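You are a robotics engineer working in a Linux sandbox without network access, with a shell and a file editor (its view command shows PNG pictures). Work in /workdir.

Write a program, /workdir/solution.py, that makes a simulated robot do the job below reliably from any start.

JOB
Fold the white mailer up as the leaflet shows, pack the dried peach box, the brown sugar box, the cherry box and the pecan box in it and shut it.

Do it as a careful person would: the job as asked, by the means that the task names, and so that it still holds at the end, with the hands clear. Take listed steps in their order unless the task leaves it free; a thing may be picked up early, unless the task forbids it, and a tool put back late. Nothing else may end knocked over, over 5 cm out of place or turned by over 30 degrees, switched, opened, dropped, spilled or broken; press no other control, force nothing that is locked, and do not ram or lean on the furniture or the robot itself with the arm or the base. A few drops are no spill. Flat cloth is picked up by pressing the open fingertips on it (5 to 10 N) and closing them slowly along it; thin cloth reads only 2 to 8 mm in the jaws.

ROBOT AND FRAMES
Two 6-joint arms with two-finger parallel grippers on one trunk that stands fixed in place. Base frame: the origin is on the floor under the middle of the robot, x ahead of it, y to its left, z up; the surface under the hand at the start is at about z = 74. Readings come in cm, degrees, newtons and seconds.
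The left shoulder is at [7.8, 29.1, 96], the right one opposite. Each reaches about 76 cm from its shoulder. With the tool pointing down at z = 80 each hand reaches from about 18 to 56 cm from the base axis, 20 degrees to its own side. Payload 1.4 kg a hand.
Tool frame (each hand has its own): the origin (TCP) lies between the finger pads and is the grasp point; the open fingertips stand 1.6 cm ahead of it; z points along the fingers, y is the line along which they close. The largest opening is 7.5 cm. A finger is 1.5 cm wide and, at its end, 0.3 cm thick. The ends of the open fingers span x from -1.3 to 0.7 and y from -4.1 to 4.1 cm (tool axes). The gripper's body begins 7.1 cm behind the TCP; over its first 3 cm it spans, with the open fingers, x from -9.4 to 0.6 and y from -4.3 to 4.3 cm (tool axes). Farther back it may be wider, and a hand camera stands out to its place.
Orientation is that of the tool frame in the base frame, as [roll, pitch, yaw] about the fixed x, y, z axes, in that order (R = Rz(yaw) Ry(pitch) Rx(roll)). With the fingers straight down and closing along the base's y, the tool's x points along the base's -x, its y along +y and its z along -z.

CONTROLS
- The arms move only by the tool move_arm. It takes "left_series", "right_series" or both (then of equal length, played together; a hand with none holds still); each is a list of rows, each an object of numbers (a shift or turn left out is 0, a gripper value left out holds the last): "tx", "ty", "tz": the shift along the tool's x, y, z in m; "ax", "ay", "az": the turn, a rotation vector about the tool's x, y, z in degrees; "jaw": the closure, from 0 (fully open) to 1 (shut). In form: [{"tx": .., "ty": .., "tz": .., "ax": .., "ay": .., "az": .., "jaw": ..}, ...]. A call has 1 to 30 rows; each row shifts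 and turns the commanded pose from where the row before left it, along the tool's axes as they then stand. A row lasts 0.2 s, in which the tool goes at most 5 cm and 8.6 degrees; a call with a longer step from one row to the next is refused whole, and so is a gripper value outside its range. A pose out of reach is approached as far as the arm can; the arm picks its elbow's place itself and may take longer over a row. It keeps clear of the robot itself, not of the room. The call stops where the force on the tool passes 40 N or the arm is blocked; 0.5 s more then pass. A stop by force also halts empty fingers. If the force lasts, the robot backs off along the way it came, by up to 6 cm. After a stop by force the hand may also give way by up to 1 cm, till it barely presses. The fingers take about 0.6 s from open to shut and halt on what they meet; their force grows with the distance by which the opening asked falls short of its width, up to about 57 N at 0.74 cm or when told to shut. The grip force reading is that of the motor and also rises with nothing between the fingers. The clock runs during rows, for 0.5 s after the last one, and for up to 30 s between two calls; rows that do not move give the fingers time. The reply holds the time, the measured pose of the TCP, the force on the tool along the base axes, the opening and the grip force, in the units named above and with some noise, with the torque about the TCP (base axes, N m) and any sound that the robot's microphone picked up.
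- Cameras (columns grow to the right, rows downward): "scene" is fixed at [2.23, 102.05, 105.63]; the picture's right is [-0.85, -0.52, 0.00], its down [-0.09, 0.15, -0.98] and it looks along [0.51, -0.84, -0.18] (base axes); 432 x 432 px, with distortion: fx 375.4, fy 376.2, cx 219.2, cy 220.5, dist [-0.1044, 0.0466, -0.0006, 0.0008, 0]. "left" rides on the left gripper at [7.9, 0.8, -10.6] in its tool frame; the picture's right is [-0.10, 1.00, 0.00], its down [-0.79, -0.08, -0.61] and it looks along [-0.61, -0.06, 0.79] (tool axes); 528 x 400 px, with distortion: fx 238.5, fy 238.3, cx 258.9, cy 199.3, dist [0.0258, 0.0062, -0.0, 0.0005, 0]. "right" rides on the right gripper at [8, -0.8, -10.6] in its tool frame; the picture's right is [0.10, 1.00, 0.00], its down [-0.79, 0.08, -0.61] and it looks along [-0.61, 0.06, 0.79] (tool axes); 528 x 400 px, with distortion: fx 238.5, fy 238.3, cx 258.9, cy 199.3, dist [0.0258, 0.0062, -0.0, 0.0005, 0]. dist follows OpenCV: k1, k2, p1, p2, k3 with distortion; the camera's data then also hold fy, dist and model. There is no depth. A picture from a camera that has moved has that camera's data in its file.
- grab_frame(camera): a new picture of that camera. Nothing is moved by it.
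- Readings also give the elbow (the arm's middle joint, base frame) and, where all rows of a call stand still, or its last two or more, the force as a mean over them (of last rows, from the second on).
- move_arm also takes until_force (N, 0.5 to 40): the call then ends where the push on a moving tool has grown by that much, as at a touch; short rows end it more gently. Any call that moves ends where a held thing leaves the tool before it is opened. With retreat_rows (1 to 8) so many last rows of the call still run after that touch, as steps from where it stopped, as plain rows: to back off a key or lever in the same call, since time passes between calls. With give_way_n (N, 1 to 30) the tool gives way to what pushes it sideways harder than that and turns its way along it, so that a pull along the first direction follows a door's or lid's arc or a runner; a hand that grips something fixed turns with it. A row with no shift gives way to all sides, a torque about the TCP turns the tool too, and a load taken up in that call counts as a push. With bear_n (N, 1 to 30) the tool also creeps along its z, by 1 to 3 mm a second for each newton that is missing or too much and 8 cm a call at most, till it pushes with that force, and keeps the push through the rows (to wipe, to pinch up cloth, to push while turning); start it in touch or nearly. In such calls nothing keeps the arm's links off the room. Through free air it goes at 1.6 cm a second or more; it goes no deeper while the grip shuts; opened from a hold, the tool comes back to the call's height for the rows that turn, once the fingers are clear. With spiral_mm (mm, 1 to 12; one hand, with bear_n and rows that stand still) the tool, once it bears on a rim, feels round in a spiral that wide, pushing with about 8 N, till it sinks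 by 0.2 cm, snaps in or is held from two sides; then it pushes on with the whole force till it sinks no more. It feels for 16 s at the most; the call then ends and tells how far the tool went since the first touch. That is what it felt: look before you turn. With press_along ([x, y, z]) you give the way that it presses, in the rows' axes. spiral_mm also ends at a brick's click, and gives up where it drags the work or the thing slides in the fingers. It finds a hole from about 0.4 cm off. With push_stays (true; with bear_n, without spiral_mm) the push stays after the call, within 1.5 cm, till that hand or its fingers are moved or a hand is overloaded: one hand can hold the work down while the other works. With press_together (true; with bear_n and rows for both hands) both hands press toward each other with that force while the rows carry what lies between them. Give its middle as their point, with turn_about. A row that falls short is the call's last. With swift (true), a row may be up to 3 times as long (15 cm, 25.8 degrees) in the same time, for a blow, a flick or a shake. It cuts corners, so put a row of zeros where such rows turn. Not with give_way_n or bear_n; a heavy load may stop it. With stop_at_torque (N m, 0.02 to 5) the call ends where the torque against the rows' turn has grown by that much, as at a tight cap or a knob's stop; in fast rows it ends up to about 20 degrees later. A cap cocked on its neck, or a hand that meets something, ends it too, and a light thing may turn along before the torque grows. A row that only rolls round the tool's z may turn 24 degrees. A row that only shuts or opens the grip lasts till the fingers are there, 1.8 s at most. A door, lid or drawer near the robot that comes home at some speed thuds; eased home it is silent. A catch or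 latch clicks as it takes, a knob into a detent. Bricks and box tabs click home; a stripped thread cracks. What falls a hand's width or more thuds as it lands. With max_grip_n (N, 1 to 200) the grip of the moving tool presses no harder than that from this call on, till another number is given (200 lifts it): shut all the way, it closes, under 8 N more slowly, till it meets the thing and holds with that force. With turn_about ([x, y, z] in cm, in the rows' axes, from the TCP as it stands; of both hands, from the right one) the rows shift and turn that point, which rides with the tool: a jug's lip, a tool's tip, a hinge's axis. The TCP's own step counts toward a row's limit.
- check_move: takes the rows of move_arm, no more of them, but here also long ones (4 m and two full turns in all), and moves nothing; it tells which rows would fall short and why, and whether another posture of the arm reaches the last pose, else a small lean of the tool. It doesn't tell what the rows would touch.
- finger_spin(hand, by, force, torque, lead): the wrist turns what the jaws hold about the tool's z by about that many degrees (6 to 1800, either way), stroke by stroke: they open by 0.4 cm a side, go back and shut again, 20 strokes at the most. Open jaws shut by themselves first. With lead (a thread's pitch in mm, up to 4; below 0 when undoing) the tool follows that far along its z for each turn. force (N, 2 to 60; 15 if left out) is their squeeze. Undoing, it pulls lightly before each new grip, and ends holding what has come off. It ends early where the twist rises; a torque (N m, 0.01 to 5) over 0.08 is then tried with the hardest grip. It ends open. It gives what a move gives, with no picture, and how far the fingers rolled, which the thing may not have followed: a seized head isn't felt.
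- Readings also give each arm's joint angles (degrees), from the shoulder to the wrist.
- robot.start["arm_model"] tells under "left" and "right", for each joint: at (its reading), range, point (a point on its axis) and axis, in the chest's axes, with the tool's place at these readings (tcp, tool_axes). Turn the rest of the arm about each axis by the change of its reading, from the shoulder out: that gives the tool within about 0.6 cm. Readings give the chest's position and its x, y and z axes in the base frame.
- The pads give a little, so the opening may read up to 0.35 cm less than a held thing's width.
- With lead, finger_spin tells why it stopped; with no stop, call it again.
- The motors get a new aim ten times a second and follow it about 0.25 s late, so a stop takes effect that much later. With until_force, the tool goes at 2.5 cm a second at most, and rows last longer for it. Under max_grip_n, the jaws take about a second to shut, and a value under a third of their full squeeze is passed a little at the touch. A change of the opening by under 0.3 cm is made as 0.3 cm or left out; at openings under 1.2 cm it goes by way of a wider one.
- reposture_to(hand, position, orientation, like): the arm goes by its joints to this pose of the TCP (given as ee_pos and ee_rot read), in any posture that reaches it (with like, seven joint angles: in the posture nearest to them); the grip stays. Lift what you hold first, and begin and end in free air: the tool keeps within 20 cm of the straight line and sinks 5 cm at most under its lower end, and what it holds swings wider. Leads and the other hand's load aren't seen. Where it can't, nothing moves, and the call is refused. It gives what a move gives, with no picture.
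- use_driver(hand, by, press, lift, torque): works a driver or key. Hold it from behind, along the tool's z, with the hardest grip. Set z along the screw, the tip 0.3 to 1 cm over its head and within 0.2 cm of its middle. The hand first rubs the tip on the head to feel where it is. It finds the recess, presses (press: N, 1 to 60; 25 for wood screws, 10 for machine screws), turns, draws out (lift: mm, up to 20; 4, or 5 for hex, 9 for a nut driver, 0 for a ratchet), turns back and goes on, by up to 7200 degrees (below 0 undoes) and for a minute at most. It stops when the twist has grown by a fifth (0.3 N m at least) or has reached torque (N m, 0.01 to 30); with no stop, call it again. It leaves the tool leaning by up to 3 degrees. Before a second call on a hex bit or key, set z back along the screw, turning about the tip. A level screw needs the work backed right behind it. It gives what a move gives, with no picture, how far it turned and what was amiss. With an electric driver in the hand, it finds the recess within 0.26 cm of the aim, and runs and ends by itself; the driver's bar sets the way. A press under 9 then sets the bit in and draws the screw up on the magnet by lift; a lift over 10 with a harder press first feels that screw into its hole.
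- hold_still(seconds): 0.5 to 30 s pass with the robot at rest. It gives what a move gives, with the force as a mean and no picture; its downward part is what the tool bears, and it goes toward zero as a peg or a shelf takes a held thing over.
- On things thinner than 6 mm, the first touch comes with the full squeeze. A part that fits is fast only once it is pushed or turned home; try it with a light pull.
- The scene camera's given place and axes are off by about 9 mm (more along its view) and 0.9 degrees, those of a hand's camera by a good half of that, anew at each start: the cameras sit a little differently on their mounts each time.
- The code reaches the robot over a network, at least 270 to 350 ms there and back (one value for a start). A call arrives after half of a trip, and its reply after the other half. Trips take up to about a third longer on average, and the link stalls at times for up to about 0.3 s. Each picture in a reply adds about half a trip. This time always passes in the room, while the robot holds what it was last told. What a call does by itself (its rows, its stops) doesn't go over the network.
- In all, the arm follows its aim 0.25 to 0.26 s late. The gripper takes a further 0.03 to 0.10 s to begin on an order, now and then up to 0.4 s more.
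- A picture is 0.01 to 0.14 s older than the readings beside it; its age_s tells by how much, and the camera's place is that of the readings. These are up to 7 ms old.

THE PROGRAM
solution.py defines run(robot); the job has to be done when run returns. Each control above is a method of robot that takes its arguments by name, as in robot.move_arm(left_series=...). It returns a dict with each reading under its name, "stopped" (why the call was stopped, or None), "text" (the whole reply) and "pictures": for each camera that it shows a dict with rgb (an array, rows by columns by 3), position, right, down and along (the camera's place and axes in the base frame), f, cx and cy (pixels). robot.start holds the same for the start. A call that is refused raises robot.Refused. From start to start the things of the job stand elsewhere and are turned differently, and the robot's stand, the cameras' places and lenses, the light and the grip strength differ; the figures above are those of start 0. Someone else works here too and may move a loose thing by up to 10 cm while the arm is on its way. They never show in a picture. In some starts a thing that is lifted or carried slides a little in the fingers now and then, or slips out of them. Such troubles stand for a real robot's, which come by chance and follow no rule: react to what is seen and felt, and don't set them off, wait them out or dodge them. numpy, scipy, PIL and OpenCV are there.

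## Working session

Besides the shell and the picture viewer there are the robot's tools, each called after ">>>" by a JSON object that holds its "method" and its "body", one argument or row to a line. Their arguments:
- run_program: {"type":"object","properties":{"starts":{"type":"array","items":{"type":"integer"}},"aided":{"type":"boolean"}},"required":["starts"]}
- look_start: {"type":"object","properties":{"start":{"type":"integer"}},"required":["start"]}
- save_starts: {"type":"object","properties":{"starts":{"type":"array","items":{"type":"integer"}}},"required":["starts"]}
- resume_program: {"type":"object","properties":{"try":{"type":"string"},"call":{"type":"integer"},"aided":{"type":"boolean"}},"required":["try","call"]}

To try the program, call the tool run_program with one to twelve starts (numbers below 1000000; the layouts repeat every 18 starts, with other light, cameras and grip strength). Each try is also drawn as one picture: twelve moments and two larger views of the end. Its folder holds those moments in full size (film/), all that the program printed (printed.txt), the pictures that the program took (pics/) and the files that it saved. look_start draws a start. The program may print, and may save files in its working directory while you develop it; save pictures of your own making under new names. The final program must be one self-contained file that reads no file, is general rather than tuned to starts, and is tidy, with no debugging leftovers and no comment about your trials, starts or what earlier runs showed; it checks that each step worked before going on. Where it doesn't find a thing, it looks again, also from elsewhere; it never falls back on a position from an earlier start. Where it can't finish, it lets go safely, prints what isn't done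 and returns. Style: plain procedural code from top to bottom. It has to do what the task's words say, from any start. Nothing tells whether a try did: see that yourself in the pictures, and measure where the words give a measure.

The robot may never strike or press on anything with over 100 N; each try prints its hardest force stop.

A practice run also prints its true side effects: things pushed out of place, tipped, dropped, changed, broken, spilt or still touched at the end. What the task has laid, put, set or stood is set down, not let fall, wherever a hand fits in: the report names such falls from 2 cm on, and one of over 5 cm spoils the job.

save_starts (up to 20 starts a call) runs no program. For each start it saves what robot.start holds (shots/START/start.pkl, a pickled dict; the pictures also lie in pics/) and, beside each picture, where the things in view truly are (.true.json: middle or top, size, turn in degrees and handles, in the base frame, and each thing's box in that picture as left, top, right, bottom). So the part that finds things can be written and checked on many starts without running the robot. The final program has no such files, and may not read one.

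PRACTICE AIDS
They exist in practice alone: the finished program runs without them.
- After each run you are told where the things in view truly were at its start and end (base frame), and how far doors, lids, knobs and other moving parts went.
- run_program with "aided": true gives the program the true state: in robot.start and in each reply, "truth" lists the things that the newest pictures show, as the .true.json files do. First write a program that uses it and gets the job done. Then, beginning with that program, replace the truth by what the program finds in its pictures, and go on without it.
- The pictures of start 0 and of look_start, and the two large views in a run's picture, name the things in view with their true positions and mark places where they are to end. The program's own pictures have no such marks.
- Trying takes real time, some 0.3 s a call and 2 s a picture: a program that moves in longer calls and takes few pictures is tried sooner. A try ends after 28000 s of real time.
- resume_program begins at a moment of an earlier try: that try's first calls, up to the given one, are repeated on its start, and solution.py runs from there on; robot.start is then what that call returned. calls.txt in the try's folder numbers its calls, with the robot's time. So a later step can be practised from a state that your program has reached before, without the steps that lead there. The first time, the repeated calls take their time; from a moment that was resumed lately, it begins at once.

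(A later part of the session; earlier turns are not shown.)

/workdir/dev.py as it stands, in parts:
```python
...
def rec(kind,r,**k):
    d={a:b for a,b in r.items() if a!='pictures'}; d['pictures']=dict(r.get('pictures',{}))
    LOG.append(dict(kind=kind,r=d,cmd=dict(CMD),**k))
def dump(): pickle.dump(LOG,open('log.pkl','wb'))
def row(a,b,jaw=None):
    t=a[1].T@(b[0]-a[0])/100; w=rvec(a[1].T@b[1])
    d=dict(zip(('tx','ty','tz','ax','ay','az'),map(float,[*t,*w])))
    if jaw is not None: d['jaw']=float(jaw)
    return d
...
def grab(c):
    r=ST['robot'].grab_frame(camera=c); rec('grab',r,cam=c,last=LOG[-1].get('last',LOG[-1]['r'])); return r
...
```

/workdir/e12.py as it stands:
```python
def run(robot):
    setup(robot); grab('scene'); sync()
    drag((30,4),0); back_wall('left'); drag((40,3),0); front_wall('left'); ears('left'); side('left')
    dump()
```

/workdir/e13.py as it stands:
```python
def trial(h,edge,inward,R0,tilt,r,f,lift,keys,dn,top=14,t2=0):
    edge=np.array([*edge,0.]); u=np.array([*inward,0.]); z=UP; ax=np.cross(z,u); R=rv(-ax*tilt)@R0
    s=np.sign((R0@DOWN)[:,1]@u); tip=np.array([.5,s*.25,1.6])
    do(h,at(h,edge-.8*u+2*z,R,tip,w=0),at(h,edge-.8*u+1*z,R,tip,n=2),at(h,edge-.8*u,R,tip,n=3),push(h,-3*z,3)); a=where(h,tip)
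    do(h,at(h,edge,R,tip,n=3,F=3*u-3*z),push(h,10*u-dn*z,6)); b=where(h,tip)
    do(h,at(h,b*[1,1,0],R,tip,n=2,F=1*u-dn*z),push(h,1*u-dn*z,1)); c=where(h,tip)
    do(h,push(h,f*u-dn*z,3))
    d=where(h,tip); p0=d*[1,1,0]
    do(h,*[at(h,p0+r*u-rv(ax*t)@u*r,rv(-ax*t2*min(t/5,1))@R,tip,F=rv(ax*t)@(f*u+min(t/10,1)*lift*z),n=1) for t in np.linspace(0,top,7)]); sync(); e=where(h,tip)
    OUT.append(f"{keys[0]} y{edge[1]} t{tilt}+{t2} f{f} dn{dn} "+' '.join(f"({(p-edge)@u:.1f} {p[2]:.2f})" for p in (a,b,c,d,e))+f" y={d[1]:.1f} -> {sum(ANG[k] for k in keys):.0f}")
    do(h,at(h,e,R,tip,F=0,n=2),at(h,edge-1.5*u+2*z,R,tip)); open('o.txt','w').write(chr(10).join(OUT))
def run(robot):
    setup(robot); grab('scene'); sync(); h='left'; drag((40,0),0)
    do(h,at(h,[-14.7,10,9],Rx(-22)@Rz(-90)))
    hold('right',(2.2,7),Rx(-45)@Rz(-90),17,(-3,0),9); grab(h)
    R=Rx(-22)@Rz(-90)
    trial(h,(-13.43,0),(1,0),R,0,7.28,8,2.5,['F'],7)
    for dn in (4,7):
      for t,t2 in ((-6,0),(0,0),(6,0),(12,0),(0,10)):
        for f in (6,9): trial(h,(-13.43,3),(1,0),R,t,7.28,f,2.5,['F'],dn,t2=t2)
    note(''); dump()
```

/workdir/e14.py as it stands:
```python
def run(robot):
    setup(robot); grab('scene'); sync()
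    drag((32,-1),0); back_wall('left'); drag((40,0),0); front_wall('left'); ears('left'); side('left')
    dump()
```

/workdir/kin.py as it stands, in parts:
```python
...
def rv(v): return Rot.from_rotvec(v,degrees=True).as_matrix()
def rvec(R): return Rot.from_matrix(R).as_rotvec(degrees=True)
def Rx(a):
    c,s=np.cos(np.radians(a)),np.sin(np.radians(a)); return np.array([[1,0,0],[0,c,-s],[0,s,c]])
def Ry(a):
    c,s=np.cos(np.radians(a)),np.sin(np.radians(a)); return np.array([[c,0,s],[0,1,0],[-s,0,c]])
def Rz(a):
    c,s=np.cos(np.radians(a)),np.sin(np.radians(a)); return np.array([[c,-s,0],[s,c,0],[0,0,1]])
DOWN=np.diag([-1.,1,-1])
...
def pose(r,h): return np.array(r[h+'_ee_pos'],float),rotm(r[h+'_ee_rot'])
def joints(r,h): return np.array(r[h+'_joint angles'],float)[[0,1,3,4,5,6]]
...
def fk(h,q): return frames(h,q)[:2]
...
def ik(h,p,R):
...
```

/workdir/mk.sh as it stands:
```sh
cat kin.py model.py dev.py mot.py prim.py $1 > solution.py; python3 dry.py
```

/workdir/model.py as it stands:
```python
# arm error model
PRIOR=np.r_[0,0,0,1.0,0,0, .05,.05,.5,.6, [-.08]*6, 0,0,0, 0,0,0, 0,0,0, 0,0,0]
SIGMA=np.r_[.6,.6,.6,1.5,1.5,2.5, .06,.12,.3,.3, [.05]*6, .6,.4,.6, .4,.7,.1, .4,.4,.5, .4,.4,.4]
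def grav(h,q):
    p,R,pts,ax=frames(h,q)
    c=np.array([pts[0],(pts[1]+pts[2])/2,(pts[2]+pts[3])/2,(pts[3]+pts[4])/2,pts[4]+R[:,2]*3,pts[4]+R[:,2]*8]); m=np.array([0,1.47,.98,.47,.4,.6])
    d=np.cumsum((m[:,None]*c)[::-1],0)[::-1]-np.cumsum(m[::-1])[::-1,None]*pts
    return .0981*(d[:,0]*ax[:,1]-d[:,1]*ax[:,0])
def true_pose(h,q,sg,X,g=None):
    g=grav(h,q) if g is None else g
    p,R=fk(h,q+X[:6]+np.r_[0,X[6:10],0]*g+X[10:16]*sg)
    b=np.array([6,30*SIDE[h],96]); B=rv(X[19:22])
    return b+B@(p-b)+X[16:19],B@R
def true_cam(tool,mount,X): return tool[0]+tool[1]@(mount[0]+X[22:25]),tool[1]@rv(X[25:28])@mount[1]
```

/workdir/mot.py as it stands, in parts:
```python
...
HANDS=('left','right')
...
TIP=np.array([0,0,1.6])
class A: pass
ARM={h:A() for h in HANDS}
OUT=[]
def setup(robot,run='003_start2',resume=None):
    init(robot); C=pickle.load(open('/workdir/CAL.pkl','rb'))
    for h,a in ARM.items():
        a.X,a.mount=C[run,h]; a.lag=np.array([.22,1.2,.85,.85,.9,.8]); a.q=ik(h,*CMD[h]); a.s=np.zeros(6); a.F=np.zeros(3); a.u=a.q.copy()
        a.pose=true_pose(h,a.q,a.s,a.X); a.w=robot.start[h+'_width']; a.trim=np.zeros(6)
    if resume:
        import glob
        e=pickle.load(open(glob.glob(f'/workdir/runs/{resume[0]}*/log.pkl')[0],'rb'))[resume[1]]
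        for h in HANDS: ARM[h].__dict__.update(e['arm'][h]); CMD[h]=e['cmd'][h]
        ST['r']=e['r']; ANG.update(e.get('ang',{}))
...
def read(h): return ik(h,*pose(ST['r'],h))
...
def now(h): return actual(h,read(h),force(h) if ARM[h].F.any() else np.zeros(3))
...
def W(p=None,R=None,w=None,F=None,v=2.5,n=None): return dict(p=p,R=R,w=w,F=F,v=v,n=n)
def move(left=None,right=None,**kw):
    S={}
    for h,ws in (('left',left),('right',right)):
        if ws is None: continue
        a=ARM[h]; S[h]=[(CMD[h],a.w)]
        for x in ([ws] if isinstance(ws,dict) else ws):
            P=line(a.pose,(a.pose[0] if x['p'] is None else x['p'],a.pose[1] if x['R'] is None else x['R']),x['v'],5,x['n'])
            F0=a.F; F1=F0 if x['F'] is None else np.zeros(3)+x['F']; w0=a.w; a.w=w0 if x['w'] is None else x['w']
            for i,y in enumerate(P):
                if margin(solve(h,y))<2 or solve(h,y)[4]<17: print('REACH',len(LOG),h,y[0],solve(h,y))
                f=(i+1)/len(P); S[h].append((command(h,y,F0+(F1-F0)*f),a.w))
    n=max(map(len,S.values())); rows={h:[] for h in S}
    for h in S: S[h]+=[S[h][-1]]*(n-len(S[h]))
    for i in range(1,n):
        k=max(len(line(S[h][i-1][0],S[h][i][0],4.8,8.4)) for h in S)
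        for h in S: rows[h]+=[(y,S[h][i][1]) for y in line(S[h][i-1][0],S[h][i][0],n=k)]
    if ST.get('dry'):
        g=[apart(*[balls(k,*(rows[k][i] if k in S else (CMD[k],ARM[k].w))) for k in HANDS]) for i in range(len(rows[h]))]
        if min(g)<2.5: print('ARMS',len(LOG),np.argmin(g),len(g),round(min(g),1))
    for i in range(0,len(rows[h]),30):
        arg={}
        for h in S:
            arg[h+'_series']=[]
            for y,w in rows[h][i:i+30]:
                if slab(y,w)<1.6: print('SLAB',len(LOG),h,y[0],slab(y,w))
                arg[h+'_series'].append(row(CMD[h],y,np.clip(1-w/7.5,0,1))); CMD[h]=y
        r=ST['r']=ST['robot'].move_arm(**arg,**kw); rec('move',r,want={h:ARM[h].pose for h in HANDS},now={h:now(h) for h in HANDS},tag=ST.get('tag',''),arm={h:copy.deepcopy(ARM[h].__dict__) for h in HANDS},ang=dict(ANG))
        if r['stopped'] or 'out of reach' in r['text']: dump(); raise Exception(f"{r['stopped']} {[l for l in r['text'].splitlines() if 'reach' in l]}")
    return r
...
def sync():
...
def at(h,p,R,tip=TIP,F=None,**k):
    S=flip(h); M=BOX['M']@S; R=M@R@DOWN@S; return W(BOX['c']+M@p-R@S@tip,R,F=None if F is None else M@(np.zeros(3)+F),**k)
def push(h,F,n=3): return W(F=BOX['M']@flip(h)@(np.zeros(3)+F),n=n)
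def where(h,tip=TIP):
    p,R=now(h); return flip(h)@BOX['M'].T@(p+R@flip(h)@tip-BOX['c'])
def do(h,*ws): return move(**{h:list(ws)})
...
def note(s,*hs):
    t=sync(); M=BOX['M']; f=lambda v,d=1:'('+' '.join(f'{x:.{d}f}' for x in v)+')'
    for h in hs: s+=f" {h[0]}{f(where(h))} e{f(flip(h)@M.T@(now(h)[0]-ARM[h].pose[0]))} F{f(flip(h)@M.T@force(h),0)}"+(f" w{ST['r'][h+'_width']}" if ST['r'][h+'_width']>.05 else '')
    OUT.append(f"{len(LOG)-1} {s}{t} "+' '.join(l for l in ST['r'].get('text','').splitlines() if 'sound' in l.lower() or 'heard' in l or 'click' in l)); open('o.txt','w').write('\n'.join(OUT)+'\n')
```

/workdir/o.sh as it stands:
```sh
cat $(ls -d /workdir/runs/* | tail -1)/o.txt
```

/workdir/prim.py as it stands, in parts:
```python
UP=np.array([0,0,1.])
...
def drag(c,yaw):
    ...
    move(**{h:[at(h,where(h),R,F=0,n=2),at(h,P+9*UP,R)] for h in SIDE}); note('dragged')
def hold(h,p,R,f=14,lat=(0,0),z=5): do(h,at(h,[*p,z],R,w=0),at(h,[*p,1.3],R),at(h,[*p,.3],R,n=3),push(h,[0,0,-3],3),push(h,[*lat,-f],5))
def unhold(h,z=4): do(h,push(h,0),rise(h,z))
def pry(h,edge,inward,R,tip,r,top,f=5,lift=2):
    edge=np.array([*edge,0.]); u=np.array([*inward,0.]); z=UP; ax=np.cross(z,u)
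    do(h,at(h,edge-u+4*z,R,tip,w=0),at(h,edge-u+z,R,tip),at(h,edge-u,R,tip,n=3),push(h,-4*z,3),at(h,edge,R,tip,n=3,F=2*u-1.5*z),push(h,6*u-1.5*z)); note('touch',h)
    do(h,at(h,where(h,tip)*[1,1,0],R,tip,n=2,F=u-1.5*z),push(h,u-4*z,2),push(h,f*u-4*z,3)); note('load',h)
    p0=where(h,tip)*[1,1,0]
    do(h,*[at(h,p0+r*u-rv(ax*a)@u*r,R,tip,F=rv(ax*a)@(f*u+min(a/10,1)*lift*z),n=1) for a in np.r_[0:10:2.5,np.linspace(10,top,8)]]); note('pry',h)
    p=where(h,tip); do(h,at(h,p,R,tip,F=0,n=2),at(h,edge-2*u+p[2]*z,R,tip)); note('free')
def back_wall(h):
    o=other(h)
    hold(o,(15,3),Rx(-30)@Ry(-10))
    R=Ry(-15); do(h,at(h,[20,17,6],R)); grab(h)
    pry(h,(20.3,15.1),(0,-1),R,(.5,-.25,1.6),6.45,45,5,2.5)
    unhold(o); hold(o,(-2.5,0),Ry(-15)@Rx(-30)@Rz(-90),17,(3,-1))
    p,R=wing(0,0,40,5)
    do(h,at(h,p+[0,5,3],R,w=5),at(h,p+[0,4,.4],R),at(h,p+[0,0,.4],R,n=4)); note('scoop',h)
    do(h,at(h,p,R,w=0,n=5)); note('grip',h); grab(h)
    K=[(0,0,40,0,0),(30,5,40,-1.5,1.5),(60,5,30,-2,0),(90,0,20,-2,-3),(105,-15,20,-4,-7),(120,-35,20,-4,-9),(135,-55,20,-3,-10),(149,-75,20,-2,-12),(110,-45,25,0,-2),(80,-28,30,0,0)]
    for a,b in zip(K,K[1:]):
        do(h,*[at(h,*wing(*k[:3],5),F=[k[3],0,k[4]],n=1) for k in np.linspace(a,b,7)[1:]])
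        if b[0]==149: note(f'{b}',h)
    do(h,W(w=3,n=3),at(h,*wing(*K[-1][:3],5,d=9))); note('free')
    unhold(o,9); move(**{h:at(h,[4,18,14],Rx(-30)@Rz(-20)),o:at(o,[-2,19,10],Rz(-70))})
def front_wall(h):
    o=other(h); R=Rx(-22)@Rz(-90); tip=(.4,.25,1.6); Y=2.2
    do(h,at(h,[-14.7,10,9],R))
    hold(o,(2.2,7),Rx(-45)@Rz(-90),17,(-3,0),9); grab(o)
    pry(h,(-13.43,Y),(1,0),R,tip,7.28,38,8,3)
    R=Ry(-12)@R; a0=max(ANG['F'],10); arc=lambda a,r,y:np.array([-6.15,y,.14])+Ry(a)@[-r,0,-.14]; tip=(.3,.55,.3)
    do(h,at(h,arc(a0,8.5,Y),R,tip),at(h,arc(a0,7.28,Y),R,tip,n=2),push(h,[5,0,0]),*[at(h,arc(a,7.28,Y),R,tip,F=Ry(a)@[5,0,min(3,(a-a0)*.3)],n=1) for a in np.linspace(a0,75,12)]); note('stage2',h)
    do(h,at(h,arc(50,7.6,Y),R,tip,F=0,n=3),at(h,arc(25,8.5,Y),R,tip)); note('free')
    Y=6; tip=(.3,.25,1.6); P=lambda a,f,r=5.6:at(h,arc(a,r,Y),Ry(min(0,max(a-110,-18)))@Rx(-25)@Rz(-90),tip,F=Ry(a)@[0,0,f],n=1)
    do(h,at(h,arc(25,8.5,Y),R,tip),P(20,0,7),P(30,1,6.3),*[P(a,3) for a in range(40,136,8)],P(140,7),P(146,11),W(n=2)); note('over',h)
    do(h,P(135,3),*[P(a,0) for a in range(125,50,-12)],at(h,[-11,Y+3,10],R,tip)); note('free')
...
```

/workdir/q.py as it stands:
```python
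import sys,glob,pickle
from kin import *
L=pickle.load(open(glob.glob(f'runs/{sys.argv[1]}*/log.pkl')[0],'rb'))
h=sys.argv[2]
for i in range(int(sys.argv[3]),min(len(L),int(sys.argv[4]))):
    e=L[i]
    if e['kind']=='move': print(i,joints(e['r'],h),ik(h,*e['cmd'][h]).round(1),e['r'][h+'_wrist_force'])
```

```bash
cd /workdir && python3 - <<'E'
s=open('mot.py').read()
s=s.replace("""dump(); raise Exception(f"{r['stopped']} {[l for l in r['text'].splitlines() if 'reach' in l]}")""","""dump(); raise Stop(f"{r['stopped']} {[l for l in r['text'].splitlines() if 'reach' in l]}")""")
s=s.replace("class A: pass","class A: pass\nclass Stop(Exception): pass")
s=s.replace("[.22,1.2,.85,.85,.9,.8]","[.4,1.35,1.0,.85,.9,.8]")
s+='''def resync():
    for h,a in ARM.items():
        CMD[h]=pose(ST['r'],h); a.q=a.u=read(h); a.s=np.zeros(6); a.F=np.zeros(3); a.pose=now(h)
    move(**{h:W(ARM[h].pose[0]+[0,0,5]) for h in HANDS})
    for h in HANDS:
        r=ST['r']=ST['robot'].reposture_to(hand=h,position=list(map(float,CMD[h][0])),orientation=list(map(float,Rot.from_matrix(CMD[h][1]).as_euler('xyz',degrees=True)))); rec('move',r)
'''
open('mot.py','w').write(s)
s=open('e13.py').read()
s=s[:s.index('def run')]+'''def run(robot):
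    setup(robot); grab('scene'); sync(); h='left'; drag((41,0),-8)
    R=Rx(-22)@Rz(-90); do(h,at(h,[-14.7,10,9],R))
    resync()
    H=lambda:(hold('right',(4,0),Rx(-35),17,(-4,-1),9),grab(h)); H()
    for dn in (4,6):
      for t,t2 in ((-6,18),(0,0),(0,12),(6,6)):
        for f in (4.5,7):
          try: trial(h,(-13.43,3),(1,0),R,t,7.28,f,2.5,['F'],dn,t2=t2)
          except Stop as e: OUT.append(str(e)[:70]); resync(); H()
    note(''); dump()
'''
s=s.replace("push(h,10*u-dn*z,6)","push(h,8*u-4*z,5)")
open('e13.py','w').write(s)
E
sh mk.sh e13.py | cut -c1-100 | awk 'NR<8 || /dry/'
```

```text
dry ok 108
```

>>> {"method": "run_program", "body": {
  "starts": [2],
  "aided": true
}}

```text
start 2: the program ran to its end; ended at 226 s after 107 calls; force stops 0; side effects: gift is still touched; picture: runs/030_start2/film.png
truly, at the start (base frame, cm): white mailer middle [39.0, 1.5, 74.1], turned -98.0 degrees; dried peach box middle [56.1, 38.4, 75.2], turned -106.0 degrees; white mailer inside top [39.4, 1.5, 74.3], turned -98.0 degrees; brown sugar box middle [49.1, -33.2, 75.2], turned 78.0 degrees; cherry box middle [35.1, 34.0, 75.0], turned 117.0 degrees; pecan box middle [29.1, -28.4, 75.0], turned 1.0 degrees; white mailer left front ear middle [31.1, 15.0, 74.1], turned to -0.0 degrees (shut 90.0, open 0.0); white mailer right front ear middle [27.8, -9.3, 74.1], turned to -0.0 degrees (shut 90.0, open 0.0); white mailer left outer wall middle [40.9, 14.9, 74.1], turned to 0.0 degrees (shut 90.0, open 0.0); white mailer left wall top middle [41.4, 18.8, 74.1], turned to 0.0 degrees (shut 90.0, open 0.0); white mailer front wall middle [29.4, 2.8, 74.1], turned to 0.0 degrees (shut 90.0, open 0.0); white mailer left inner wall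 middle [41.9, 22.7, 74.1], turned to 0.0 degrees (shut 90.0, open 0.0); white mailer right outer wall middle [37.2, -11.9, 74.1], turned to -0.0 degrees (shut 90.0, open 0.0); white mailer right wall top middle [36.7, -15.8, 74.1], turned to 0.0 degrees (shut 90.0, open 0.0); white mailer right inner wall middle [36.2, -19.7, 74.1], turned to 0.0 degrees (shut 90.0, open 0.0); white mailer left back ear middle [50.3, 12.4, 74.1], turned to 0.0 degrees (shut 90.0, open 0.0)
truly, at the end (base frame, cm): white mailer middle [42.1, -0.1, 74.1], turned -99.0 degrees; dried peach box middle [56.1, 38.4, 75.2], turned -106.0 degrees; white mailer inside top [42.5, -0.2, 74.3], turned -99.0 degrees; brown sugar box middle [49.1, -33.2, 75.2], turned 78.0 degrees; cherry box middle [35.1, 34.0, 75.0], turned 117.0 degrees; pecan box middle [29.1, -28.4, 75.0], turned 1.0 degrees; white mailer back wall middle [51.8, -1.7, 74.2], turned to 0.0 degrees (shut 90.0, open 0.0); white mailer front wall middle [32.5, 1.4, 74.7], turned to 8.3 degrees (shut 90.0, open 0.0); white mailer left front ear middle [34.6, 13.5, 74.7], turned to -0.0 degrees (shut 90.0, open 0.0); white mailer right back ear middle [49.7, -13.8, 74.2], turned to 0.0 degrees (shut 90.0, open 0.0); white mailer right outer wall middle [40.0, -13.5, 74.2], turned to 0.0 degrees (shut 90.0, open 0.0); white mailer left back ear middle [53.6, 10.5, 74.2], turned to 0.0 degrees (shut 90.0, open 0.0); white mailer left outer wall middle [44.3, 13.2, 74.2], turned to 0.0 degrees (shut 90.0, open 0.0); white mailer lid middle [61.3, -3.2, 74.2], turned to -0.0 degrees (shut 90.0, open 0.0); white mailer right front ear middle [30.7, -10.7, 74.7], turned to -0.0 degrees (shut 90.0, open 0.0); white mailer right wall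 top middle [39.4, -17.4, 74.2], turned to -0.1 degrees (shut 90.0, open 0.0)
truly, parts that move: white mailer left front ear turns from 90 (shut) to 0 (open) degrees: -0 at the start, -0 to -0 on the way, -0 at the end; white mailer right front ear turns from 90 (shut) to 0 (open) degrees: -0 at the start, -0 to -0 on the way, -0 at the end; white mailer left outer wall turns from 90 (shut) to 0 (open) degrees: 0 at the start, 0 to 0 on the way, 0 at the end; white mailer left wall top turns from 90 (shut) to 0 (open) degrees: 0 at the start, -0.1 to 0 on the way, -0.1 at the end; white mailer front wall turns from 90 (shut) to 0 (open) degrees: 0 at the start, 0 to 23.1 on the way, 8.3 at the end; white mailer left inner wall turns from 90 (shut) to 0 (open) degrees: 0 at the start, 0 to 0.1 on the way, 0.1 at the end; white mailer right outer wall turns from 90 (shut) to 0 (open) degrees: -0 at the start, -0 to -0 on the way, 0 at the end; white mailer right wall top turns from 90 (shut) to 0 (open) degrees: 0 at the start, -0.1 to 0 on the way, -0.1 at the end
```

```bash
cd /workdir && sh o.sh; echo; python3 q.py 030 left 5 13; python3 q.py 030 right 5 11
```

```text
3 drag M[41.3, 0.1, 74.2] -7 t0 
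4 dragged M[41.4, 0.1, 74.2] -7 t0 
F y3.0 t-6+18 f4.5 dn4 (-1.3 -0.01) (-0.2 0.10) (0.0 -0.03) (-0.1 0.04) (4.6 4.26) y=3.6 -> 1
F y3.0 t-6+18 f7 dn4 (-1.3 -0.03) (-0.2 0.06) (0.0 -0.02) (-0.2 0.08) (0.1 1.53) y=3.6 -> 13
F y3.0 t0+0 f4.5 dn4 (-1.2 -0.01) (-0.1 0.14) (0.1 -0.00) (0.0 0.05) (0.1 1.53) y=3.6 -> 13
F y3.0 t0+0 f7 dn4 (-1.3 0.00) (-0.2 0.13) (0.1 0.01) (-0.1 0.04) (-0.0 1.50) y=3.5 -> 12
F y3.0 t0+12 f4.5 dn4 (-1.2 0.01) (-0.3 0.12) (-0.0 0.03) (-0.1 0.04) (0.1 1.70) y=3.5 -> 14
F y3.0 t0+12 f7 dn4 (-1.2 -0.02) (-0.2 0.13) (-0.0 -0.00) (-0.2 0.05) (0.1 1.66) y=3.6 -> 14
F y3.0 t6+6 f4.5 dn4 (-1.1 0.05) (-0.1 0.24) (0.1 0.04) (0.0 0.09) (0.1 1.66) y=3.6 -> 14
F y3.0 t6+6 f7 dn4 (-1.2 0.04) (-0.1 0.32) (0.0 0.03) (-0.0 0.05) (0.1 1.55) y=3.6 -> 14
F y3.0 t-6+18 f4.5 dn6 (-1.2 -0.02) (-0.3 0.08) (-0.1 0.04) (-0.2 0.07) (0.3 1.75) y=3.5 -> 16
F y3.0 t-6+18 f7 dn6 (-1.1 -0.04) (-0.3 0.10) (-0.2 -0.02) (-0.3 0.05) (0.3 1.72) y=3.7 -> 19
F y3.0 t0+0 f4.5 dn6 (-1.3 -0.01) (-0.2 0.12) (0.0 0.03) (-0.0 0.05) (0.1 1.51) y=3.4 -> 18
F y3.0 t0+0 f7 dn6 (-1.3 -0.02) (-0.3 0.11) (-0.1 -0.01) (-0.2 0.03) (0.1 1.68) y=3.5 -> 19
F y3.0 t0+12 f4.5 dn6 (-1.3 0.01) (-0.2 0.18) (0.1 0.00) (-0.1 0.05) (0.4 1.78) y=3.4 -> 19
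F y3.0 t0+12 f7 dn6 (-1.1 -0.00) (-0.3 0.11) (-0.0 -0.00) (-0.2 0.04) (0.4 1.95) y=3.6 -> 22
F y3.0 t6+6 f4.5 dn6 (-1.1 0.08) (-0.1 0.35) (0.1 0.07) (0.0 0.13) (0.4 1.97) y=3.5 -> 21
F y3.0 t6+6 f7 dn6 (-1.2 0.06) (-0.1 0.29) (0.0 0.10) (-0.1 0.12) (0.5 2.01) y=3.7 -> 23
107  F=8 

5 [ 34.9   4.7 130.8  33.7  70.  -61.3] [ 35.5   3.3 131.9  31.5  68.4 -60.7] [4.3, -0.8, 0.5]
6 [ 34.6  -2.1 124.4  42.   69.1 -61.5] [ 34.3  -1.7 122.4  47.1  69.8 -62.3] [-0.8, -1.1, -2.5]
7 [ 34.4  -2.1 123.3  46.   69.  -61.8] [ 34.3  -1.7 122.4  47.1  69.8 -62.3] [-5.5, 1.2, -2.0]
8 [ 34.5  -2.1 123.2  46.2  69.2 -61.8] [ 34.3  -1.7 122.4  47.1  69.8 -62.3] [-3.6, 1.1, -1.3]
9 [ 34.4  -2.  123.1  46.3  69.2 -61.8] [ 34.3  -1.7 122.4  47.1  69.8 -62.3] [-3.9, 0.6, -3.0]
10 [ 34.4  -2.  123.   46.3  69.2 -61.8] [ 34.3  -1.7 122.4  47.1  69.8 -62.3] [-3.2, 1.6, -2.0]
12 [ 45.2  29.  123.6  17.5  68.1 -49.9] [ 45.4  31.3 124.5  18.2  69.5 -50.9] [-1.1, 1.7, 9.4]
5 [ 24.2  25.4 102.6  49.5  90.1 -34.6] [ 24.7  24.4 102.1  49.7  89.4 -34. ] [-0.9, -1.2, -3.5]
6 [ 24.4  20.3  94.5  59.1  90.  -34.5] [ 23.9  20.3  94.8  60.8  90.1 -35. ] [-0.2, -0.7, -2.2]
7 [ 24.4  20.3  94.4  60.9  90.  -34.5] [ 23.9  20.3  94.8  60.8  90.1 -35. ] [-1.0, -1.4, -2.8]
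8 [ 24.1  20.4  94.5  60.8  90.1 -34.6] [ 23.9  20.3  94.8  60.8  90.1 -35. ] [2.3, 1.5, 0.0]
9 [25.  53.9 88.7 16.6 61.  40.6] [26.  60.3 92.3 24.7 68.7 37.7] [3.7, -0.1, 18.4]
10 [25.1 54.  88.8 16.6 61.  40.6] [26.3 61.4 93.  26.3 69.9 37.4] [5.9, -0.5, 19.8]
```

```bash
cd /workdir && python3 - <<'E'
s=open('prim.py').read()
a=s.index('def pry('); b=s.index('def back_wall')
s=s[:a]+'''def pry(h,edge,inward,R,tip,r,top,f=5,lift=2):
    edge=np.array([*edge,0.]); u=np.array([*inward,0.]); z=UP; ax=np.cross(z,u)
    do(h,at(h,edge-.8*u+4*z,R,tip,w=0),at(h,edge-.8*u+z,R,tip,n=3),at(h,edge-.8*u,R,tip,n=3),push(h,-3*z,3),at(h,edge,R,tip,n=3,F=3*u-3.5*z),push(h,7.5*u-4.5*z,5)); note('touch',h)
    do(h,at(h,where(h,tip)*[1,1,0],R,tip,n=2,F=u-4.5*z),W(n=1),push(h,f*u-4.5*z,3)); note('load',h)
    p0=where(h,tip)*[1,1,0]
    do(h,*[at(h,p0+r*u-rv(ax*a)@u*r,rv(-ax*12*min(a/7,1))@R,tip,F=rv(ax*a)@(f*u+min(a/10,1)*lift*z),n=1) for a in np.r_[0:10:2.5,np.linspace(10,top,8)]]); note('pry',h)
    p=where(h,tip); R=rv(-ax*12)@R; do(h,at(h,p,R,tip,F=0,n=2),at(h,edge-1.5*u+p[2]*z,R,tip)); note('free')
'''+s[b:]
s=s.replace("hold(o,(2.2,7),Rx(-45)@Rz(-90),17,(-3,0),9)","hold(o,(2.2,4),Rx(-42)@Rz(-90),17,(-4,0),9)").replace("Y=2.2","Y=-3").replace("7.28,38,8,3","7.28,38,7,2.5").replace("Y=6; tip","Y=3; tip").replace("@Rx(-25)@Rz(-90),tip,F=Ry(a)","@Rx(-40)@Rz(-90),tip,F=Ry(a)")
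open('prim.py','w').write(s)
E
sed "s/drag((30,4)/drag((31.5,-1)/; s/drag((40,3)/drag((41,0)/" e12.py > e14.py; sh mk.sh e14.py | cut -c1-150
```

```text
ARMS 36 22 23 0.2
ARMS 37 7 8 0.2
ARMS 38 4 12 0.1
ARMS 39 0 4 2.4
ARMS 40 12 20 0.2
ARMS 41 0 5 0.7
dry ok 83
```

```bash
cd /workdir && python3 - <<'E'
s=open('prim.py').read()
s=s.replace("def hold(h,p,R,f=14,lat=(0,0),z=5): do(h,at(h,[*p,z],R,w=0),at(h,[*p,1.3],R),","def hold(h,p,R,f=14,lat=(0,0),z=5,w=0): do(h,at(h,[*p,z],R,w=w),at(h,[*p,1.3],R,v=1.5),")
s=s.replace("hold(o,(2.2,4),Rx(-42)@Rz(-90),17,(-4,0),9)","hold(o,(1.5,4),Rx(-35)@Rz(-90),17,(-2,0),9,5)").replace("Y=-3","Y=3")
s=s.replace("    Y=3; tip=(.3,.25","    unhold(o,1); hold(o,(2.4,4),Rx(-42)@Rz(-90),13,(0,0),1.3)\n    Y=4; tip=(.3,.25")
open('prim.py','w').write(s)
E
sh mk.sh e14.py | cut -c1-150
```

```text
ARMS 36 18 21 2.3
ARMS 37 7 8 2.4
ARMS 38 0 12 1.6
ARMS 40 6 19 2.1
dry ok 85
```

```bash
cd /workdir && sed -i 's/R=Rx(-22)@Rz(-90); tip=(.4,.25,1.6); Y=3/R=Rx(-28)@Rz(-90); tip=(.5,.25,1.6); Y=3.5/' prim.py; sh mk.sh e14.py | cut -c1-150
```

```text
dry ok 85
```

>>> {"method": "run_program", "body": {
  "starts": [2],
  "aided": true
}}

```text
start 2: the program crashed; ended at 113 s after 41 calls; force stops 1, the hardest at 45 N; side effects: gift is still touched; picture: runs/031_start2/film.png
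truly, at the start (base frame, cm): white mailer middle [39.0, 1.5, 74.1], turned -98.0 degrees; dried peach box middle [56.1, 38.4, 75.2], turned -106.0 degrees; white mailer inside top [39.4, 1.5, 74.3], turned -98.0 degrees; brown sugar box middle [49.1, -33.2, 75.2], turned 78.0 degrees; cherry box middle [35.1, 34.0, 75.0], turned 117.0 degrees; pecan box middle [29.1, -28.4, 75.0], turned 1.0 degrees; white mailer left front ear middle [31.1, 15.0, 74.1], turned to -0.0 degrees (shut 90.0, open 0.0); white mailer right front ear middle [27.8, -9.3, 74.1], turned to -0.0 degrees (shut 90.0, open 0.0); white mailer left outer wall middle [40.9, 14.9, 74.1], turned to 0.0 degrees (shut 90.0, open 0.0); white mailer left wall top middle [41.4, 18.8, 74.1], turned to 0.0 degrees (shut 90.0, open 0.0); white mailer front wall middle [29.4, 2.8, 74.1], turned to 0.0 degrees (shut 90.0, open 0.0); white mailer left inner wall middle [41.9, 22.7, 74.1], turned to 0.0 degrees (shut 90.0, open 0.0); white mailer right outer wall middle [37.2, -11.9, 74.1], turned to -0.0 degrees (shut 90.0, open 0.0); white mailer right wall top middle [36.7, -15.8, 74.1], turned to 0.0 degrees (shut 90.0, open 0.0); white mailer right inner wall middle [36.2, -19.7, 74.1], turned to 0.0 degrees (shut 90.0, open 0.0); white mailer left back ear middle [50.3, 12.4, 74.1], turned to 0.0 degrees (shut 90.0, open 0.0)
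truly, at the end (base frame, cm): white mailer middle [42.0, 0.2, 74.1], turned -93.0 degrees; dried peach box middle [56.1, 38.4, 75.2], turned -106.0 degrees; white mailer inside top [42.4, 0.2, 74.3], turned -93.0 degrees; brown sugar box middle [49.1, -33.2, 75.2], turned 78.0 degrees; cherry box middle [35.1, 34.0, 75.0], turned 117.0 degrees; white mailer front wall middle [32.2, 0.7, 74.2], turned to -0.0 degrees (shut 90.0, open 0.0); white mailer back wall middle [49.8, -0.2, 77.4], turned to 61.7 degrees (shut 90.0, open 0.0); white mailer right outer wall middle [41.3, -13.3, 74.2], turned to 0.0 degrees (shut 90.0, open 0.0); white mailer left front ear middle [32.9, 12.9, 74.2], turned to 0.0 degrees (shut 90.0, open 0.0); white mailer right back ear middle [49.5, -12.4, 77.0], turned to -8.8 degrees (shut 90.0, open 0.0); white mailer right front ear middle [31.7, -11.6, 74.2], turned to 0.0 degrees (shut 90.0, open 0.0); white mailer right inner wall middle [40.9, -21.2, 74.2], turned to 0.0 degrees (shut 90.0, open 0.0); white mailer lid middle [56.7, -0.5, 83.6], turned to -31.1 degrees (shut 90.0, open 0.0); white mailer right lid wing middle [56.2, -12.0, 83.6], turned to 0.1 degrees (shut 90.0, open 0.0); white mailer left outer wall middle [42.6, 13.7, 74.2], turned to 0.0 degrees (shut 90.0, open 0.0); white mailer left back ear middle [50.7, 12.0, 77.0], turned to -8.8 degrees (shut 90.0, open 0.0)
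truly, parts that move: white mailer left front ear turns from 90 (shut) to 0 (open) degrees: -0 at the start, -0 to -0 on the way, 0 at the end; white mailer right front ear turns from 90 (shut) to 0 (open) degrees: -0 at the start, -0 to -0 on the way, 0 at the end; white mailer left outer wall turns from 90 (shut) to 0 (open) degrees: 0 at the start, 0 to 0 on the way, 0 at the end; white mailer left wall top turns from 90 (shut) to 0 (open) degrees: 0 at the start, -0.1 to 0 on the way, -0.1 at the end; white mailer front wall turns from 90 (shut) to 0 (open) degrees: 0 at the start, 0 to 0 on the way, -0 at the end; white mailer left inner wall turns from 90 (shut) to 0 (open) degrees: 0 at the start, 0 to 0.1 on the way, 0.1 at the end; white mailer right outer wall turns from 90 (shut) to 0 (open) degrees: -0 at the start, -0 to -0 on the way, 0 at the end; white mailer right wall top turns from 90 (shut) to 0 (open) degrees: 0 at the start, -0.1 to 0 on the way, -0.1 at the end
Traceback (most recent call last):
  File "solution.py", line 293, in run
    drag((31.5,-1),0); back_wall('left'); drag((41,0),0); front_wall('left'); ears('left'); side('left')
                                                          ~~~~~~~~~~^^^^^^^^
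  File "solution.py", line 259, in front_wall
    do(h,at(h,arc(a0,8.5,Y),R,tip),at(h,arc(a0,7.28,Y),R,tip,n=2),push(h,[5,0,0]),*[at(h,arc(a,7.28,Y),R,tip,F=Ry(a)@[5,0,min(3,(a-a0)*.3)],n=1) for a in np.linspace(a0,75,12)]); note('stage2',h)
    ~~^^^^^^^^^^^^^^^^^^^^^^^^^^^^^^^^^^^^^^^^^^^^^^^^^^^^^^^^^^^^^^^^^^^^^^^^^^^^^^^^^^^^^^^^^^^^^^^^^^^^^^^^^^^^^^^^^^^^^^^^^^^^^^^^^^^^^^^^^^^^^^^^^^^^^^^^^^^^^^^^^^^^^^^^^^^
  File "solution.py", line 201, in do
    def do(h,*ws): return move(**{h:list(ws)})
                          ~~~~^^^^^^^^^^^^^^^^
  File "solution.py", line 178, in move
    if r['stopped'] or 'out of reach' in r['text']: dump(); raise Stop(f"{r['stopped']} {[l for l in r['text'].splitlines() if 'reach' in l]}")
                                                            ^^^^^^^^^^^^^^^^^^^^^^^^^^^^^^^^^^^^^^^^^^^^^^^^^^^^^^^^^^^^^^^^^^^^^^^^^^^^^^^^^^^
<run_path>.Stop: stopped in row 5 (left hand): the force on the tool passed its limit at 45 N (the readings are from after the stop); the commanded pose is now the measured one []
```

```bash
cd /workdir && sh o.sh
```

```text
3 drag M[32.7, -0.4, 74.2] -2 t0 
4 drag M[31.4, -1.0, 74.2] -1 t0 
5 dragged M[31.3, -1.1, 74.2] -1 t0 
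9 touch l(20.5 15.5 0.2) e(-0.2 0.1 0.0) F(1 -8 -6) 
10 load l(20.6 15.4 0.2) e(0.1 -0.0 0.1) F(0 -5 -6) 
11 pry l(20.6 13.8 4.4) e(0.0 0.2 -0.2) F(-0 -5 -2) lW=43 
12 free lW=18 
16 scoop l(19.8 10.7 2.1) e(-0.2 0.2 -0.5) F(-1 0 1) w4.97 lW=19 M[31.8, -0.5, 74.1] -1 t0 
17 grip l(20.1 10.9 2.1) e(-0.2 -0.2 -0.1) F(-1 1 -0) w0.2 L=2 lW=38 M[31.9, -0.6, 74.1] -1 t0 
25 (149, -75, 20, -2, -12) l(0.8 11.5 11.0) e(0.0 -0.1 0.1) F(-2 -0 -13) w0.2 B=145 L=-69 lbe=-21 lW=18 rbe=-21 M[31.9, -0.5, 74.1] -1 t0 
28 free B=69 lbe=-9 lW=20 rbe=-9 
32 drag M[41.2, 0.1, 74.2] 0 t0 
33 dragged 
37 touch l(-13.8 3.6 0.4) e(0.5 1.1 0.2) F(8 -3 -10) B=62 L=-31 M[41.7, 0.2, 74.1] -2 t0 
38 load l(-13.8 3.7 0.2) e(-0.0 0.1 0.0) F(7 -0 -5) 
39 pry l(-8.2 3.2 6.5) e(4.3 -0.3 1.7) F(-1 1 2) M[42.0, 0.2, 74.1] -3 t0 
40 free 
```

```bash
cd /workdir && cat > e15.py <<'E'
def raw(h,Q):
    rows=[]
    for q in Q: y=fk(h,q); rows.append(row(CMD[h],y)); CMD[h]=y
    r=ST['r']=ST['robot'].move_arm(**{h+'_series':rows}); return r
def run(robot):
    setup(robot); sync(); h='left'
    move(left=W([38,25,92],DOWN,0))
    q=ik(h,*CMD[h])
    for j in range(6):
        e=np.eye(6)[j]; s=f'j{j+1}'
        for sg,n in ((1,1),(-1,3)):
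            q=q+e*sg*4; raw(h,[q]*6)
            a=raw(h,[q+e*sg*5*(i+1) for i in range(n)]); q=q+e*sg*5*n
            b=robot.hold_still(seconds=.5); c=robot.hold_still(seconds=2)
            s+=f" | n{n} "+' '.join(f"{sg*(q-joints(r,h))[j]:.2f}" for r in (a,b,c))+f" dt{b['t']-a['t']:.1f}"
        OUT.append(s)
    open('o.txt','w').write('\n'.join(OUT))
E
cat kin.py model.py dev.py mot.py prim.py e15.py > solution.py
```

```text
(no output)
```

>>> {"method": "run_program", "body": {
  "starts": [2],
  "aided": true
}}

```text
start 2: the program ran to its end; ended at 90 s after 49 calls; force stops 0; side effects: none; picture: runs/032_start2/film.png
truly, at the start (base frame, cm): white mailer middle [39.0, 1.5, 74.1], turned -98.0 degrees; dried peach box middle [56.1, 38.4, 75.2], turned -106.0 degrees; white mailer inside top [39.4, 1.5, 74.3], turned -98.0 degrees; brown sugar box middle [49.1, -33.2, 75.2], turned 78.0 degrees; cherry box middle [35.1, 34.0, 75.0], turned 117.0 degrees; pecan box middle [29.1, -28.4, 75.0], turned 1.0 degrees; white mailer left front ear middle [31.1, 15.0, 74.1], turned to -0.0 degrees (shut 90.0, open 0.0); white mailer right front ear middle [27.8, -9.3, 74.1], turned to -0.0 degrees (shut 90.0, open 0.0); white mailer left outer wall middle [40.9, 14.9, 74.1], turned to 0.0 degrees (shut 90.0, open 0.0); white mailer left wall top middle [41.4, 18.8, 74.1], turned to 0.0 degrees (shut 90.0, open 0.0); white mailer front wall middle [29.4, 2.8, 74.1], turned to 0.0 degrees (shut 90.0, open 0.0); white mailer left inner wall middle [41.9, 22.7, 74.1], turned to 0.0 degrees (shut 90.0, open 0.0); white mailer right outer wall middle [37.2, -11.9, 74.1], turned to -0.0 degrees (shut 90.0, open 0.0); white mailer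 right wall top middle [36.7, -15.8, 74.1], turned to 0.0 degrees (shut 90.0, open 0.0); white mailer right inner wall middle [36.2, -19.7, 74.1], turned to 0.0 degrees (shut 90.0, open 0.0); white mailer left back ear middle [50.3, 12.4, 74.1], turned to 0.0 degrees (shut 90.0, open 0.0)
truly, at the end (base frame, cm): white mailer middle [39.0, 1.5, 74.1], turned -98.0 degrees; dried peach box middle [56.1, 38.4, 75.2], turned -106.0 degrees; white mailer inside top [39.4, 1.5, 74.3], turned -98.0 degrees; brown sugar box middle [49.1, -33.2, 75.2], turned 78.0 degrees; cherry box middle [35.1, 34.0, 75.0], turned 117.0 degrees; pecan box middle [29.1, -28.4, 75.0], turned 1.0 degrees; white mailer right front ear middle [27.8, -9.3, 74.1], turned to -0.0 degrees (shut 90.0, open 0.0); white mailer right outer wall middle [37.2, -11.9, 74.1], turned to -0.0 degrees (shut 90.0, open 0.0); white mailer front wall middle [29.4, 2.8, 74.1], turned to 0.0 degrees (shut 90.0, open 0.0); white mailer right wall top middle [36.7, -15.8, 74.1], turned to 0.0 degrees (shut 90.0, open 0.0); white mailer left inner wall middle [41.9, 22.7, 74.1], turned to 0.0 degrees (shut 90.0, open 0.0); white mailer right inner wall middle [36.2, -19.7, 74.1], turned to 0.0 degrees (shut 90.0, open 0.0); white mailer left wall top middle [41.4, 18.8, 74.1], turned to 0.0 degrees (shut 90.0, open 0.0); mailer leaflet middle [73.3, 32.4, 87.3], turned -88.0 degrees; white mailer left outer wall middle [40.9, 14.9, 74.1], turned to 0.0 degrees (shut 90.0, open 0.0); white mailer right back ear middle [47.0, -11.9, 74.1], turned to 0.0 degrees (shut 90.0, open 0.0)
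truly, parts that move: white mailer left front ear turns from 90 (shut) to 0 (open) degrees: -0 at the start, -0 to -0 on the way, -0 at the end; white mailer right front ear turns from 90 (shut) to 0 (open) degrees: -0 at the start, -0 to -0 on the way, -0 at the end; white mailer left outer wall turns from 90 (shut) to 0 (open) degrees: 0 at the start, 0 to 0 on the way, 0 at the end; white mailer left wall top turns from 90 (shut) to 0 (open) degrees: 0 at the start, 0 to 0 on the way, 0 at the end; white mailer front wall turns from 90 (shut) to 0 (open) degrees: 0 at the start, 0 to 0 on the way, 0 at the end; white mailer left inner wall turns from 90 (shut) to 0 (open) degrees: 0 at the start, 0 to 0 on the way, 0 at the end; white mailer right outer wall turns from 90 (shut) to 0 (open) degrees: -0 at the start, -0 to -0 on the way, -0 at the end; white mailer right wall top turns from 90 (shut) to 0 (open) degrees: 0 at the start, 0 to 0 on the way, 0 at the end
```

```bash
cd /workdir && sh o.sh
```

```text
j1 | n1 0.39 0.09 0.09 dt1.3 | n3 0.31 0.01 0.01 dt1.3
j2 | n1 1.05 0.85 0.85 dt1.3 | n3 0.75 0.65 0.65 dt1.3
j3 | n1 0.55 0.35 0.35 dt1.3 | n3 0.45 0.35 0.25 dt1.3
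j4 | n1 2.07 0.97 0.97 dt1.3 | n3 2.23 1.03 1.03 dt1.3
j5 | n1 1.90 0.60 0.60 dt1.2 | n3 1.10 0.70 0.70 dt1.3
j6 | n1 1.81 0.51 0.51 dt1.3 | n3 1.59 0.59 0.49 dt1.4
```

```bash
cd /workdir && sed -i 's/\[.4,1.35,1.0,.85,.9,.8\]/[.25,1.2,.85,.85,.85,.75]/' mot.py && python3 - <<'E'
s=open('e13.py').read()
s=s[:s.index('def run')]+'''def run(robot):
    setup(robot,resume=('031',33)); grab('scene'); sync(); h='left'
    R=Rx(-28)@Rz(-90); do(h,at(h,[-14.7,10,9],R))
    H=lambda:(hold('right',(1.5,4),Rx(-35)@Rz(-90),17,(-2,0),9,5),grab(h)); H()
    for rep in range(3):
      for t,t2 in ((0,12),(0,0)):
        for f in (5,7):
          try: trial(h,(-13.43,3.5),(1,0),R,t,7.28,f,2.5,['F'],4.5,t2=t2,top=12); OUT[-1]+=f" {BOX['c'][:2]} {rvec(BOX['M'])[2]:.0f}"
          except Stop as e: OUT.append(str(e)[:70]); resync(); H()
    note(''); dump()
'''
open('e13.py','w').write(s)
E
sh mk.sh e13.py | cut -c1-100 | awk 'NR<8 || /dry/'; sed -n 32,34p runs/031_start2/calls.txt
```

```text
dry ok 77
32 87.4 s move_arm
33 89.5 s move_arm
34 91.7 s move_arm
```

>>> {"method": "resume_program", "body": {
  "try": "031_start2",
  "call": 33,
  "aided": true
}}

```text
start 2: the program ran to its end; ended at 249 s after 76 calls; force stops 0; side effects: gift is still touched; picture: runs/033_start2/film.png
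truly, at the start (base frame, cm): white mailer middle [39.0, 1.5, 74.1], turned -98.0 degrees; dried peach box middle [56.1, 38.4, 75.2], turned -106.0 degrees; white mailer inside top [39.4, 1.5, 74.3], turned -98.0 degrees; brown sugar box middle [49.1, -33.2, 75.2], turned 78.0 degrees; cherry box middle [35.1, 34.0, 75.0], turned 117.0 degrees; pecan box middle [29.1, -28.4, 75.0], turned 1.0 degrees; white mailer left front ear middle [31.1, 15.0, 74.1], turned to -0.0 degrees (shut 90.0, open 0.0); white mailer right front ear middle [27.8, -9.3, 74.1], turned to -0.0 degrees (shut 90.0, open 0.0); white mailer left outer wall middle [40.9, 14.9, 74.1], turned to 0.0 degrees (shut 90.0, open 0.0); white mailer left wall top middle [41.4, 18.8, 74.1], turned to 0.0 degrees (shut 90.0, open 0.0); white mailer front wall middle [29.4, 2.8, 74.1], turned to 0.0 degrees (shut 90.0, open 0.0); white mailer left inner wall middle [41.9, 22.7, 74.1], turned to 0.0 degrees (shut 90.0, open 0.0); white mailer right outer wall middle [37.2, -11.9, 74.1], turned to -0.0 degrees (shut 90.0, open 0.0); white mailer right wall top middle [36.7, -15.8, 74.1], turned to 0.0 degrees (shut 90.0, open 0.0); white mailer right inner wall middle [36.2, -19.7, 74.1], turned to 0.0 degrees (shut 90.0, open 0.0); white mailer left back ear middle [50.3, 12.4, 74.1], turned to 0.0 degrees (shut 90.0, open 0.0)
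truly, at the end (base frame, cm): white mailer middle [44.4, -0.8, 74.1], turned -104.0 degrees; dried peach box middle [56.1, 38.4, 75.2], turned -106.0 degrees; white mailer inside top [44.8, -0.9, 74.3], turned -104.0 degrees; brown sugar box middle [49.1, -33.2, 75.2], turned 78.0 degrees; cherry box middle [35.1, 34.0, 75.0], turned 117.0 degrees; pecan box middle [29.1, -28.6, 75.0], turned 2.0 degrees; white mailer front wall middle [34.9, 1.5, 74.2], turned to 0.7 degrees (shut 90.0, open 0.0); white mailer right outer wall middle [41.2, -13.9, 74.2], turned to 0.0 degrees (shut 90.0, open 0.0); white mailer back wall middle [52.1, -2.6, 77.4], turned to 61.4 degrees (shut 90.0, open 0.0); white mailer left front ear middle [37.9, 13.4, 74.2], turned to 0.0 degrees (shut 90.0, open 0.0); white mailer right back ear middle [49.5, -14.6, 77.0], turned to -8.7 degrees (shut 90.0, open 0.0); white mailer right front ear middle [32.1, -10.4, 74.2], turned to 0.0 degrees (shut 90.0, open 0.0); white mailer right wall top middle [40.3, -17.8, 74.2], turned to -0.1 degrees (shut 90.0, open 0.0); white mailer right inner wall middle [39.4, -21.6, 74.2], turned to 0.0 degrees (shut 90.0, open 0.0); white mailer lid middle [58.8, -4.2, 83.6], turned to -31.2 degrees (shut 90.0, open 0.0); white mailer right lid wing middle [56.1, -15.4, 83.6], turned to 0.1 degrees (shut 90.0, open 0.0)
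truly, parts that move: white mailer left front ear turns from 90 (shut) to 0 (open) degrees: -0 at the start, -0 to -0 on the way, 0 at the end; white mailer right front ear turns from 90 (shut) to 0 (open) degrees: -0 at the start, -0 to -0 on the way, 0 at the end; white mailer left outer wall turns from 90 (shut) to 0 (open) degrees: 0 at the start, 0 to 0 on the way, 0 at the end; white mailer left wall top turns from 90 (shut) to 0 (open) degrees: 0 at the start, -0.1 to 0 on the way, -0 at the end; white mailer front wall turns from 90 (shut) to 0 (open) degrees: 0 at the start, 0 to 10.4 on the way, 0.7 at the end; white mailer left inner wall turns from 90 (shut) to 0 (open) degrees: 0 at the start, 0 to 0.1 on the way, 0.1 at the end; white mailer right outer wall turns from 90 (shut) to 0 (open) degrees: -0 at the start, -0 to -0 on the way, 0 at the end; white mailer right wall top turns from 90 (shut) to 0 (open) degrees: 0 at the start, -0.1 to 0 on the way, -0.1 at the end
```

```bash
cd /workdir && sh o.sh
```

```text
F y3.5 t0+12 f5 dn4.5 (-1.3 -0.02) (0.7 0.25) (0.8 0.01) (0.7 0.06) (4.4 3.76) y=4.3 -> 1 [41.8  0.2] -3
F y3.5 t0+12 f7 dn4.5 (-1.4 -0.03) (0.0 0.16) (0.3 0.01) (0.1 0.01) (5.6 4.99) y=4.3 -> 0 [42.2  0.2] -4
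F y3.5 t0+0 f5 dn4.5 (-1.5 -0.04) (0.0 0.16) (0.3 -0.00) (0.1 0.01) (0.0 1.17) y=4.4 -> 9 [42.4  0.1] -5
F y3.5 t0+0 f7 dn4.5 (-1.2 0.02) (-0.0 0.11) (0.2 0.02) (-0.0 0.06) (0.1 1.34) y=4.3 -> 10 [42.6  0.1] -5
F y3.5 t0+12 f5 dn4.5 (-1.4 -0.01) (0.2 0.17) (0.4 0.03) (0.2 0.09) (0.1 1.23) y=4.2 -> 9 [42.8  0. ] -6
F y3.5 t0+12 f7 dn4.5 (-1.3 -0.01) (0.2 0.12) (0.4 0.06) (0.2 0.06) (5.9 4.98) y=4.2 -> 0 [43.1  0. ] -7
F y3.5 t0+0 f5 dn4.5 (-1.5 -0.03) (0.1 0.16) (0.3 0.05) (0.2 0.10) (0.1 1.34) y=4.3 -> 9 [43.3 -0.1] -8
F y3.5 t0+0 f7 dn4.5 (-1.3 0.01) (-0.0 0.15) (0.2 0.02) (-0.0 0.06) (0.0 1.12) y=4.4 -> 9 [43.4 -0.2] -8
F y3.5 t0+12 f5 dn4.5 (-1.3 -0.01) (0.1 0.16) (0.4 0.05) (0.2 0.07) (5.2 4.23) y=4.2 -> 1 [43.6 -0.3] -9
F y3.5 t0+12 f7 dn4.5 (-1.4 -0.03) (0.0 0.21) (0.3 0.03) (0.0 0.07) (-0.0 1.26) y=4.2 -> 10 [43.8 -0.3] -10
F y3.5 t0+0 f5 dn4.5 (-1.1 -0.05) (0.2 0.16) (0.4 0.04) (0.3 0.07) (0.1 1.17) y=4.5 -> 9 [44.  -0.5] -11
F y3.5 t0+0 f7 dn4.5 (-1.8 -0.01) (0.4 0.20) (0.7 0.02) (0.5 0.09) (7.2 4.96) y=4.5 -> 1 [44.4 -0.8] -14
76  
```

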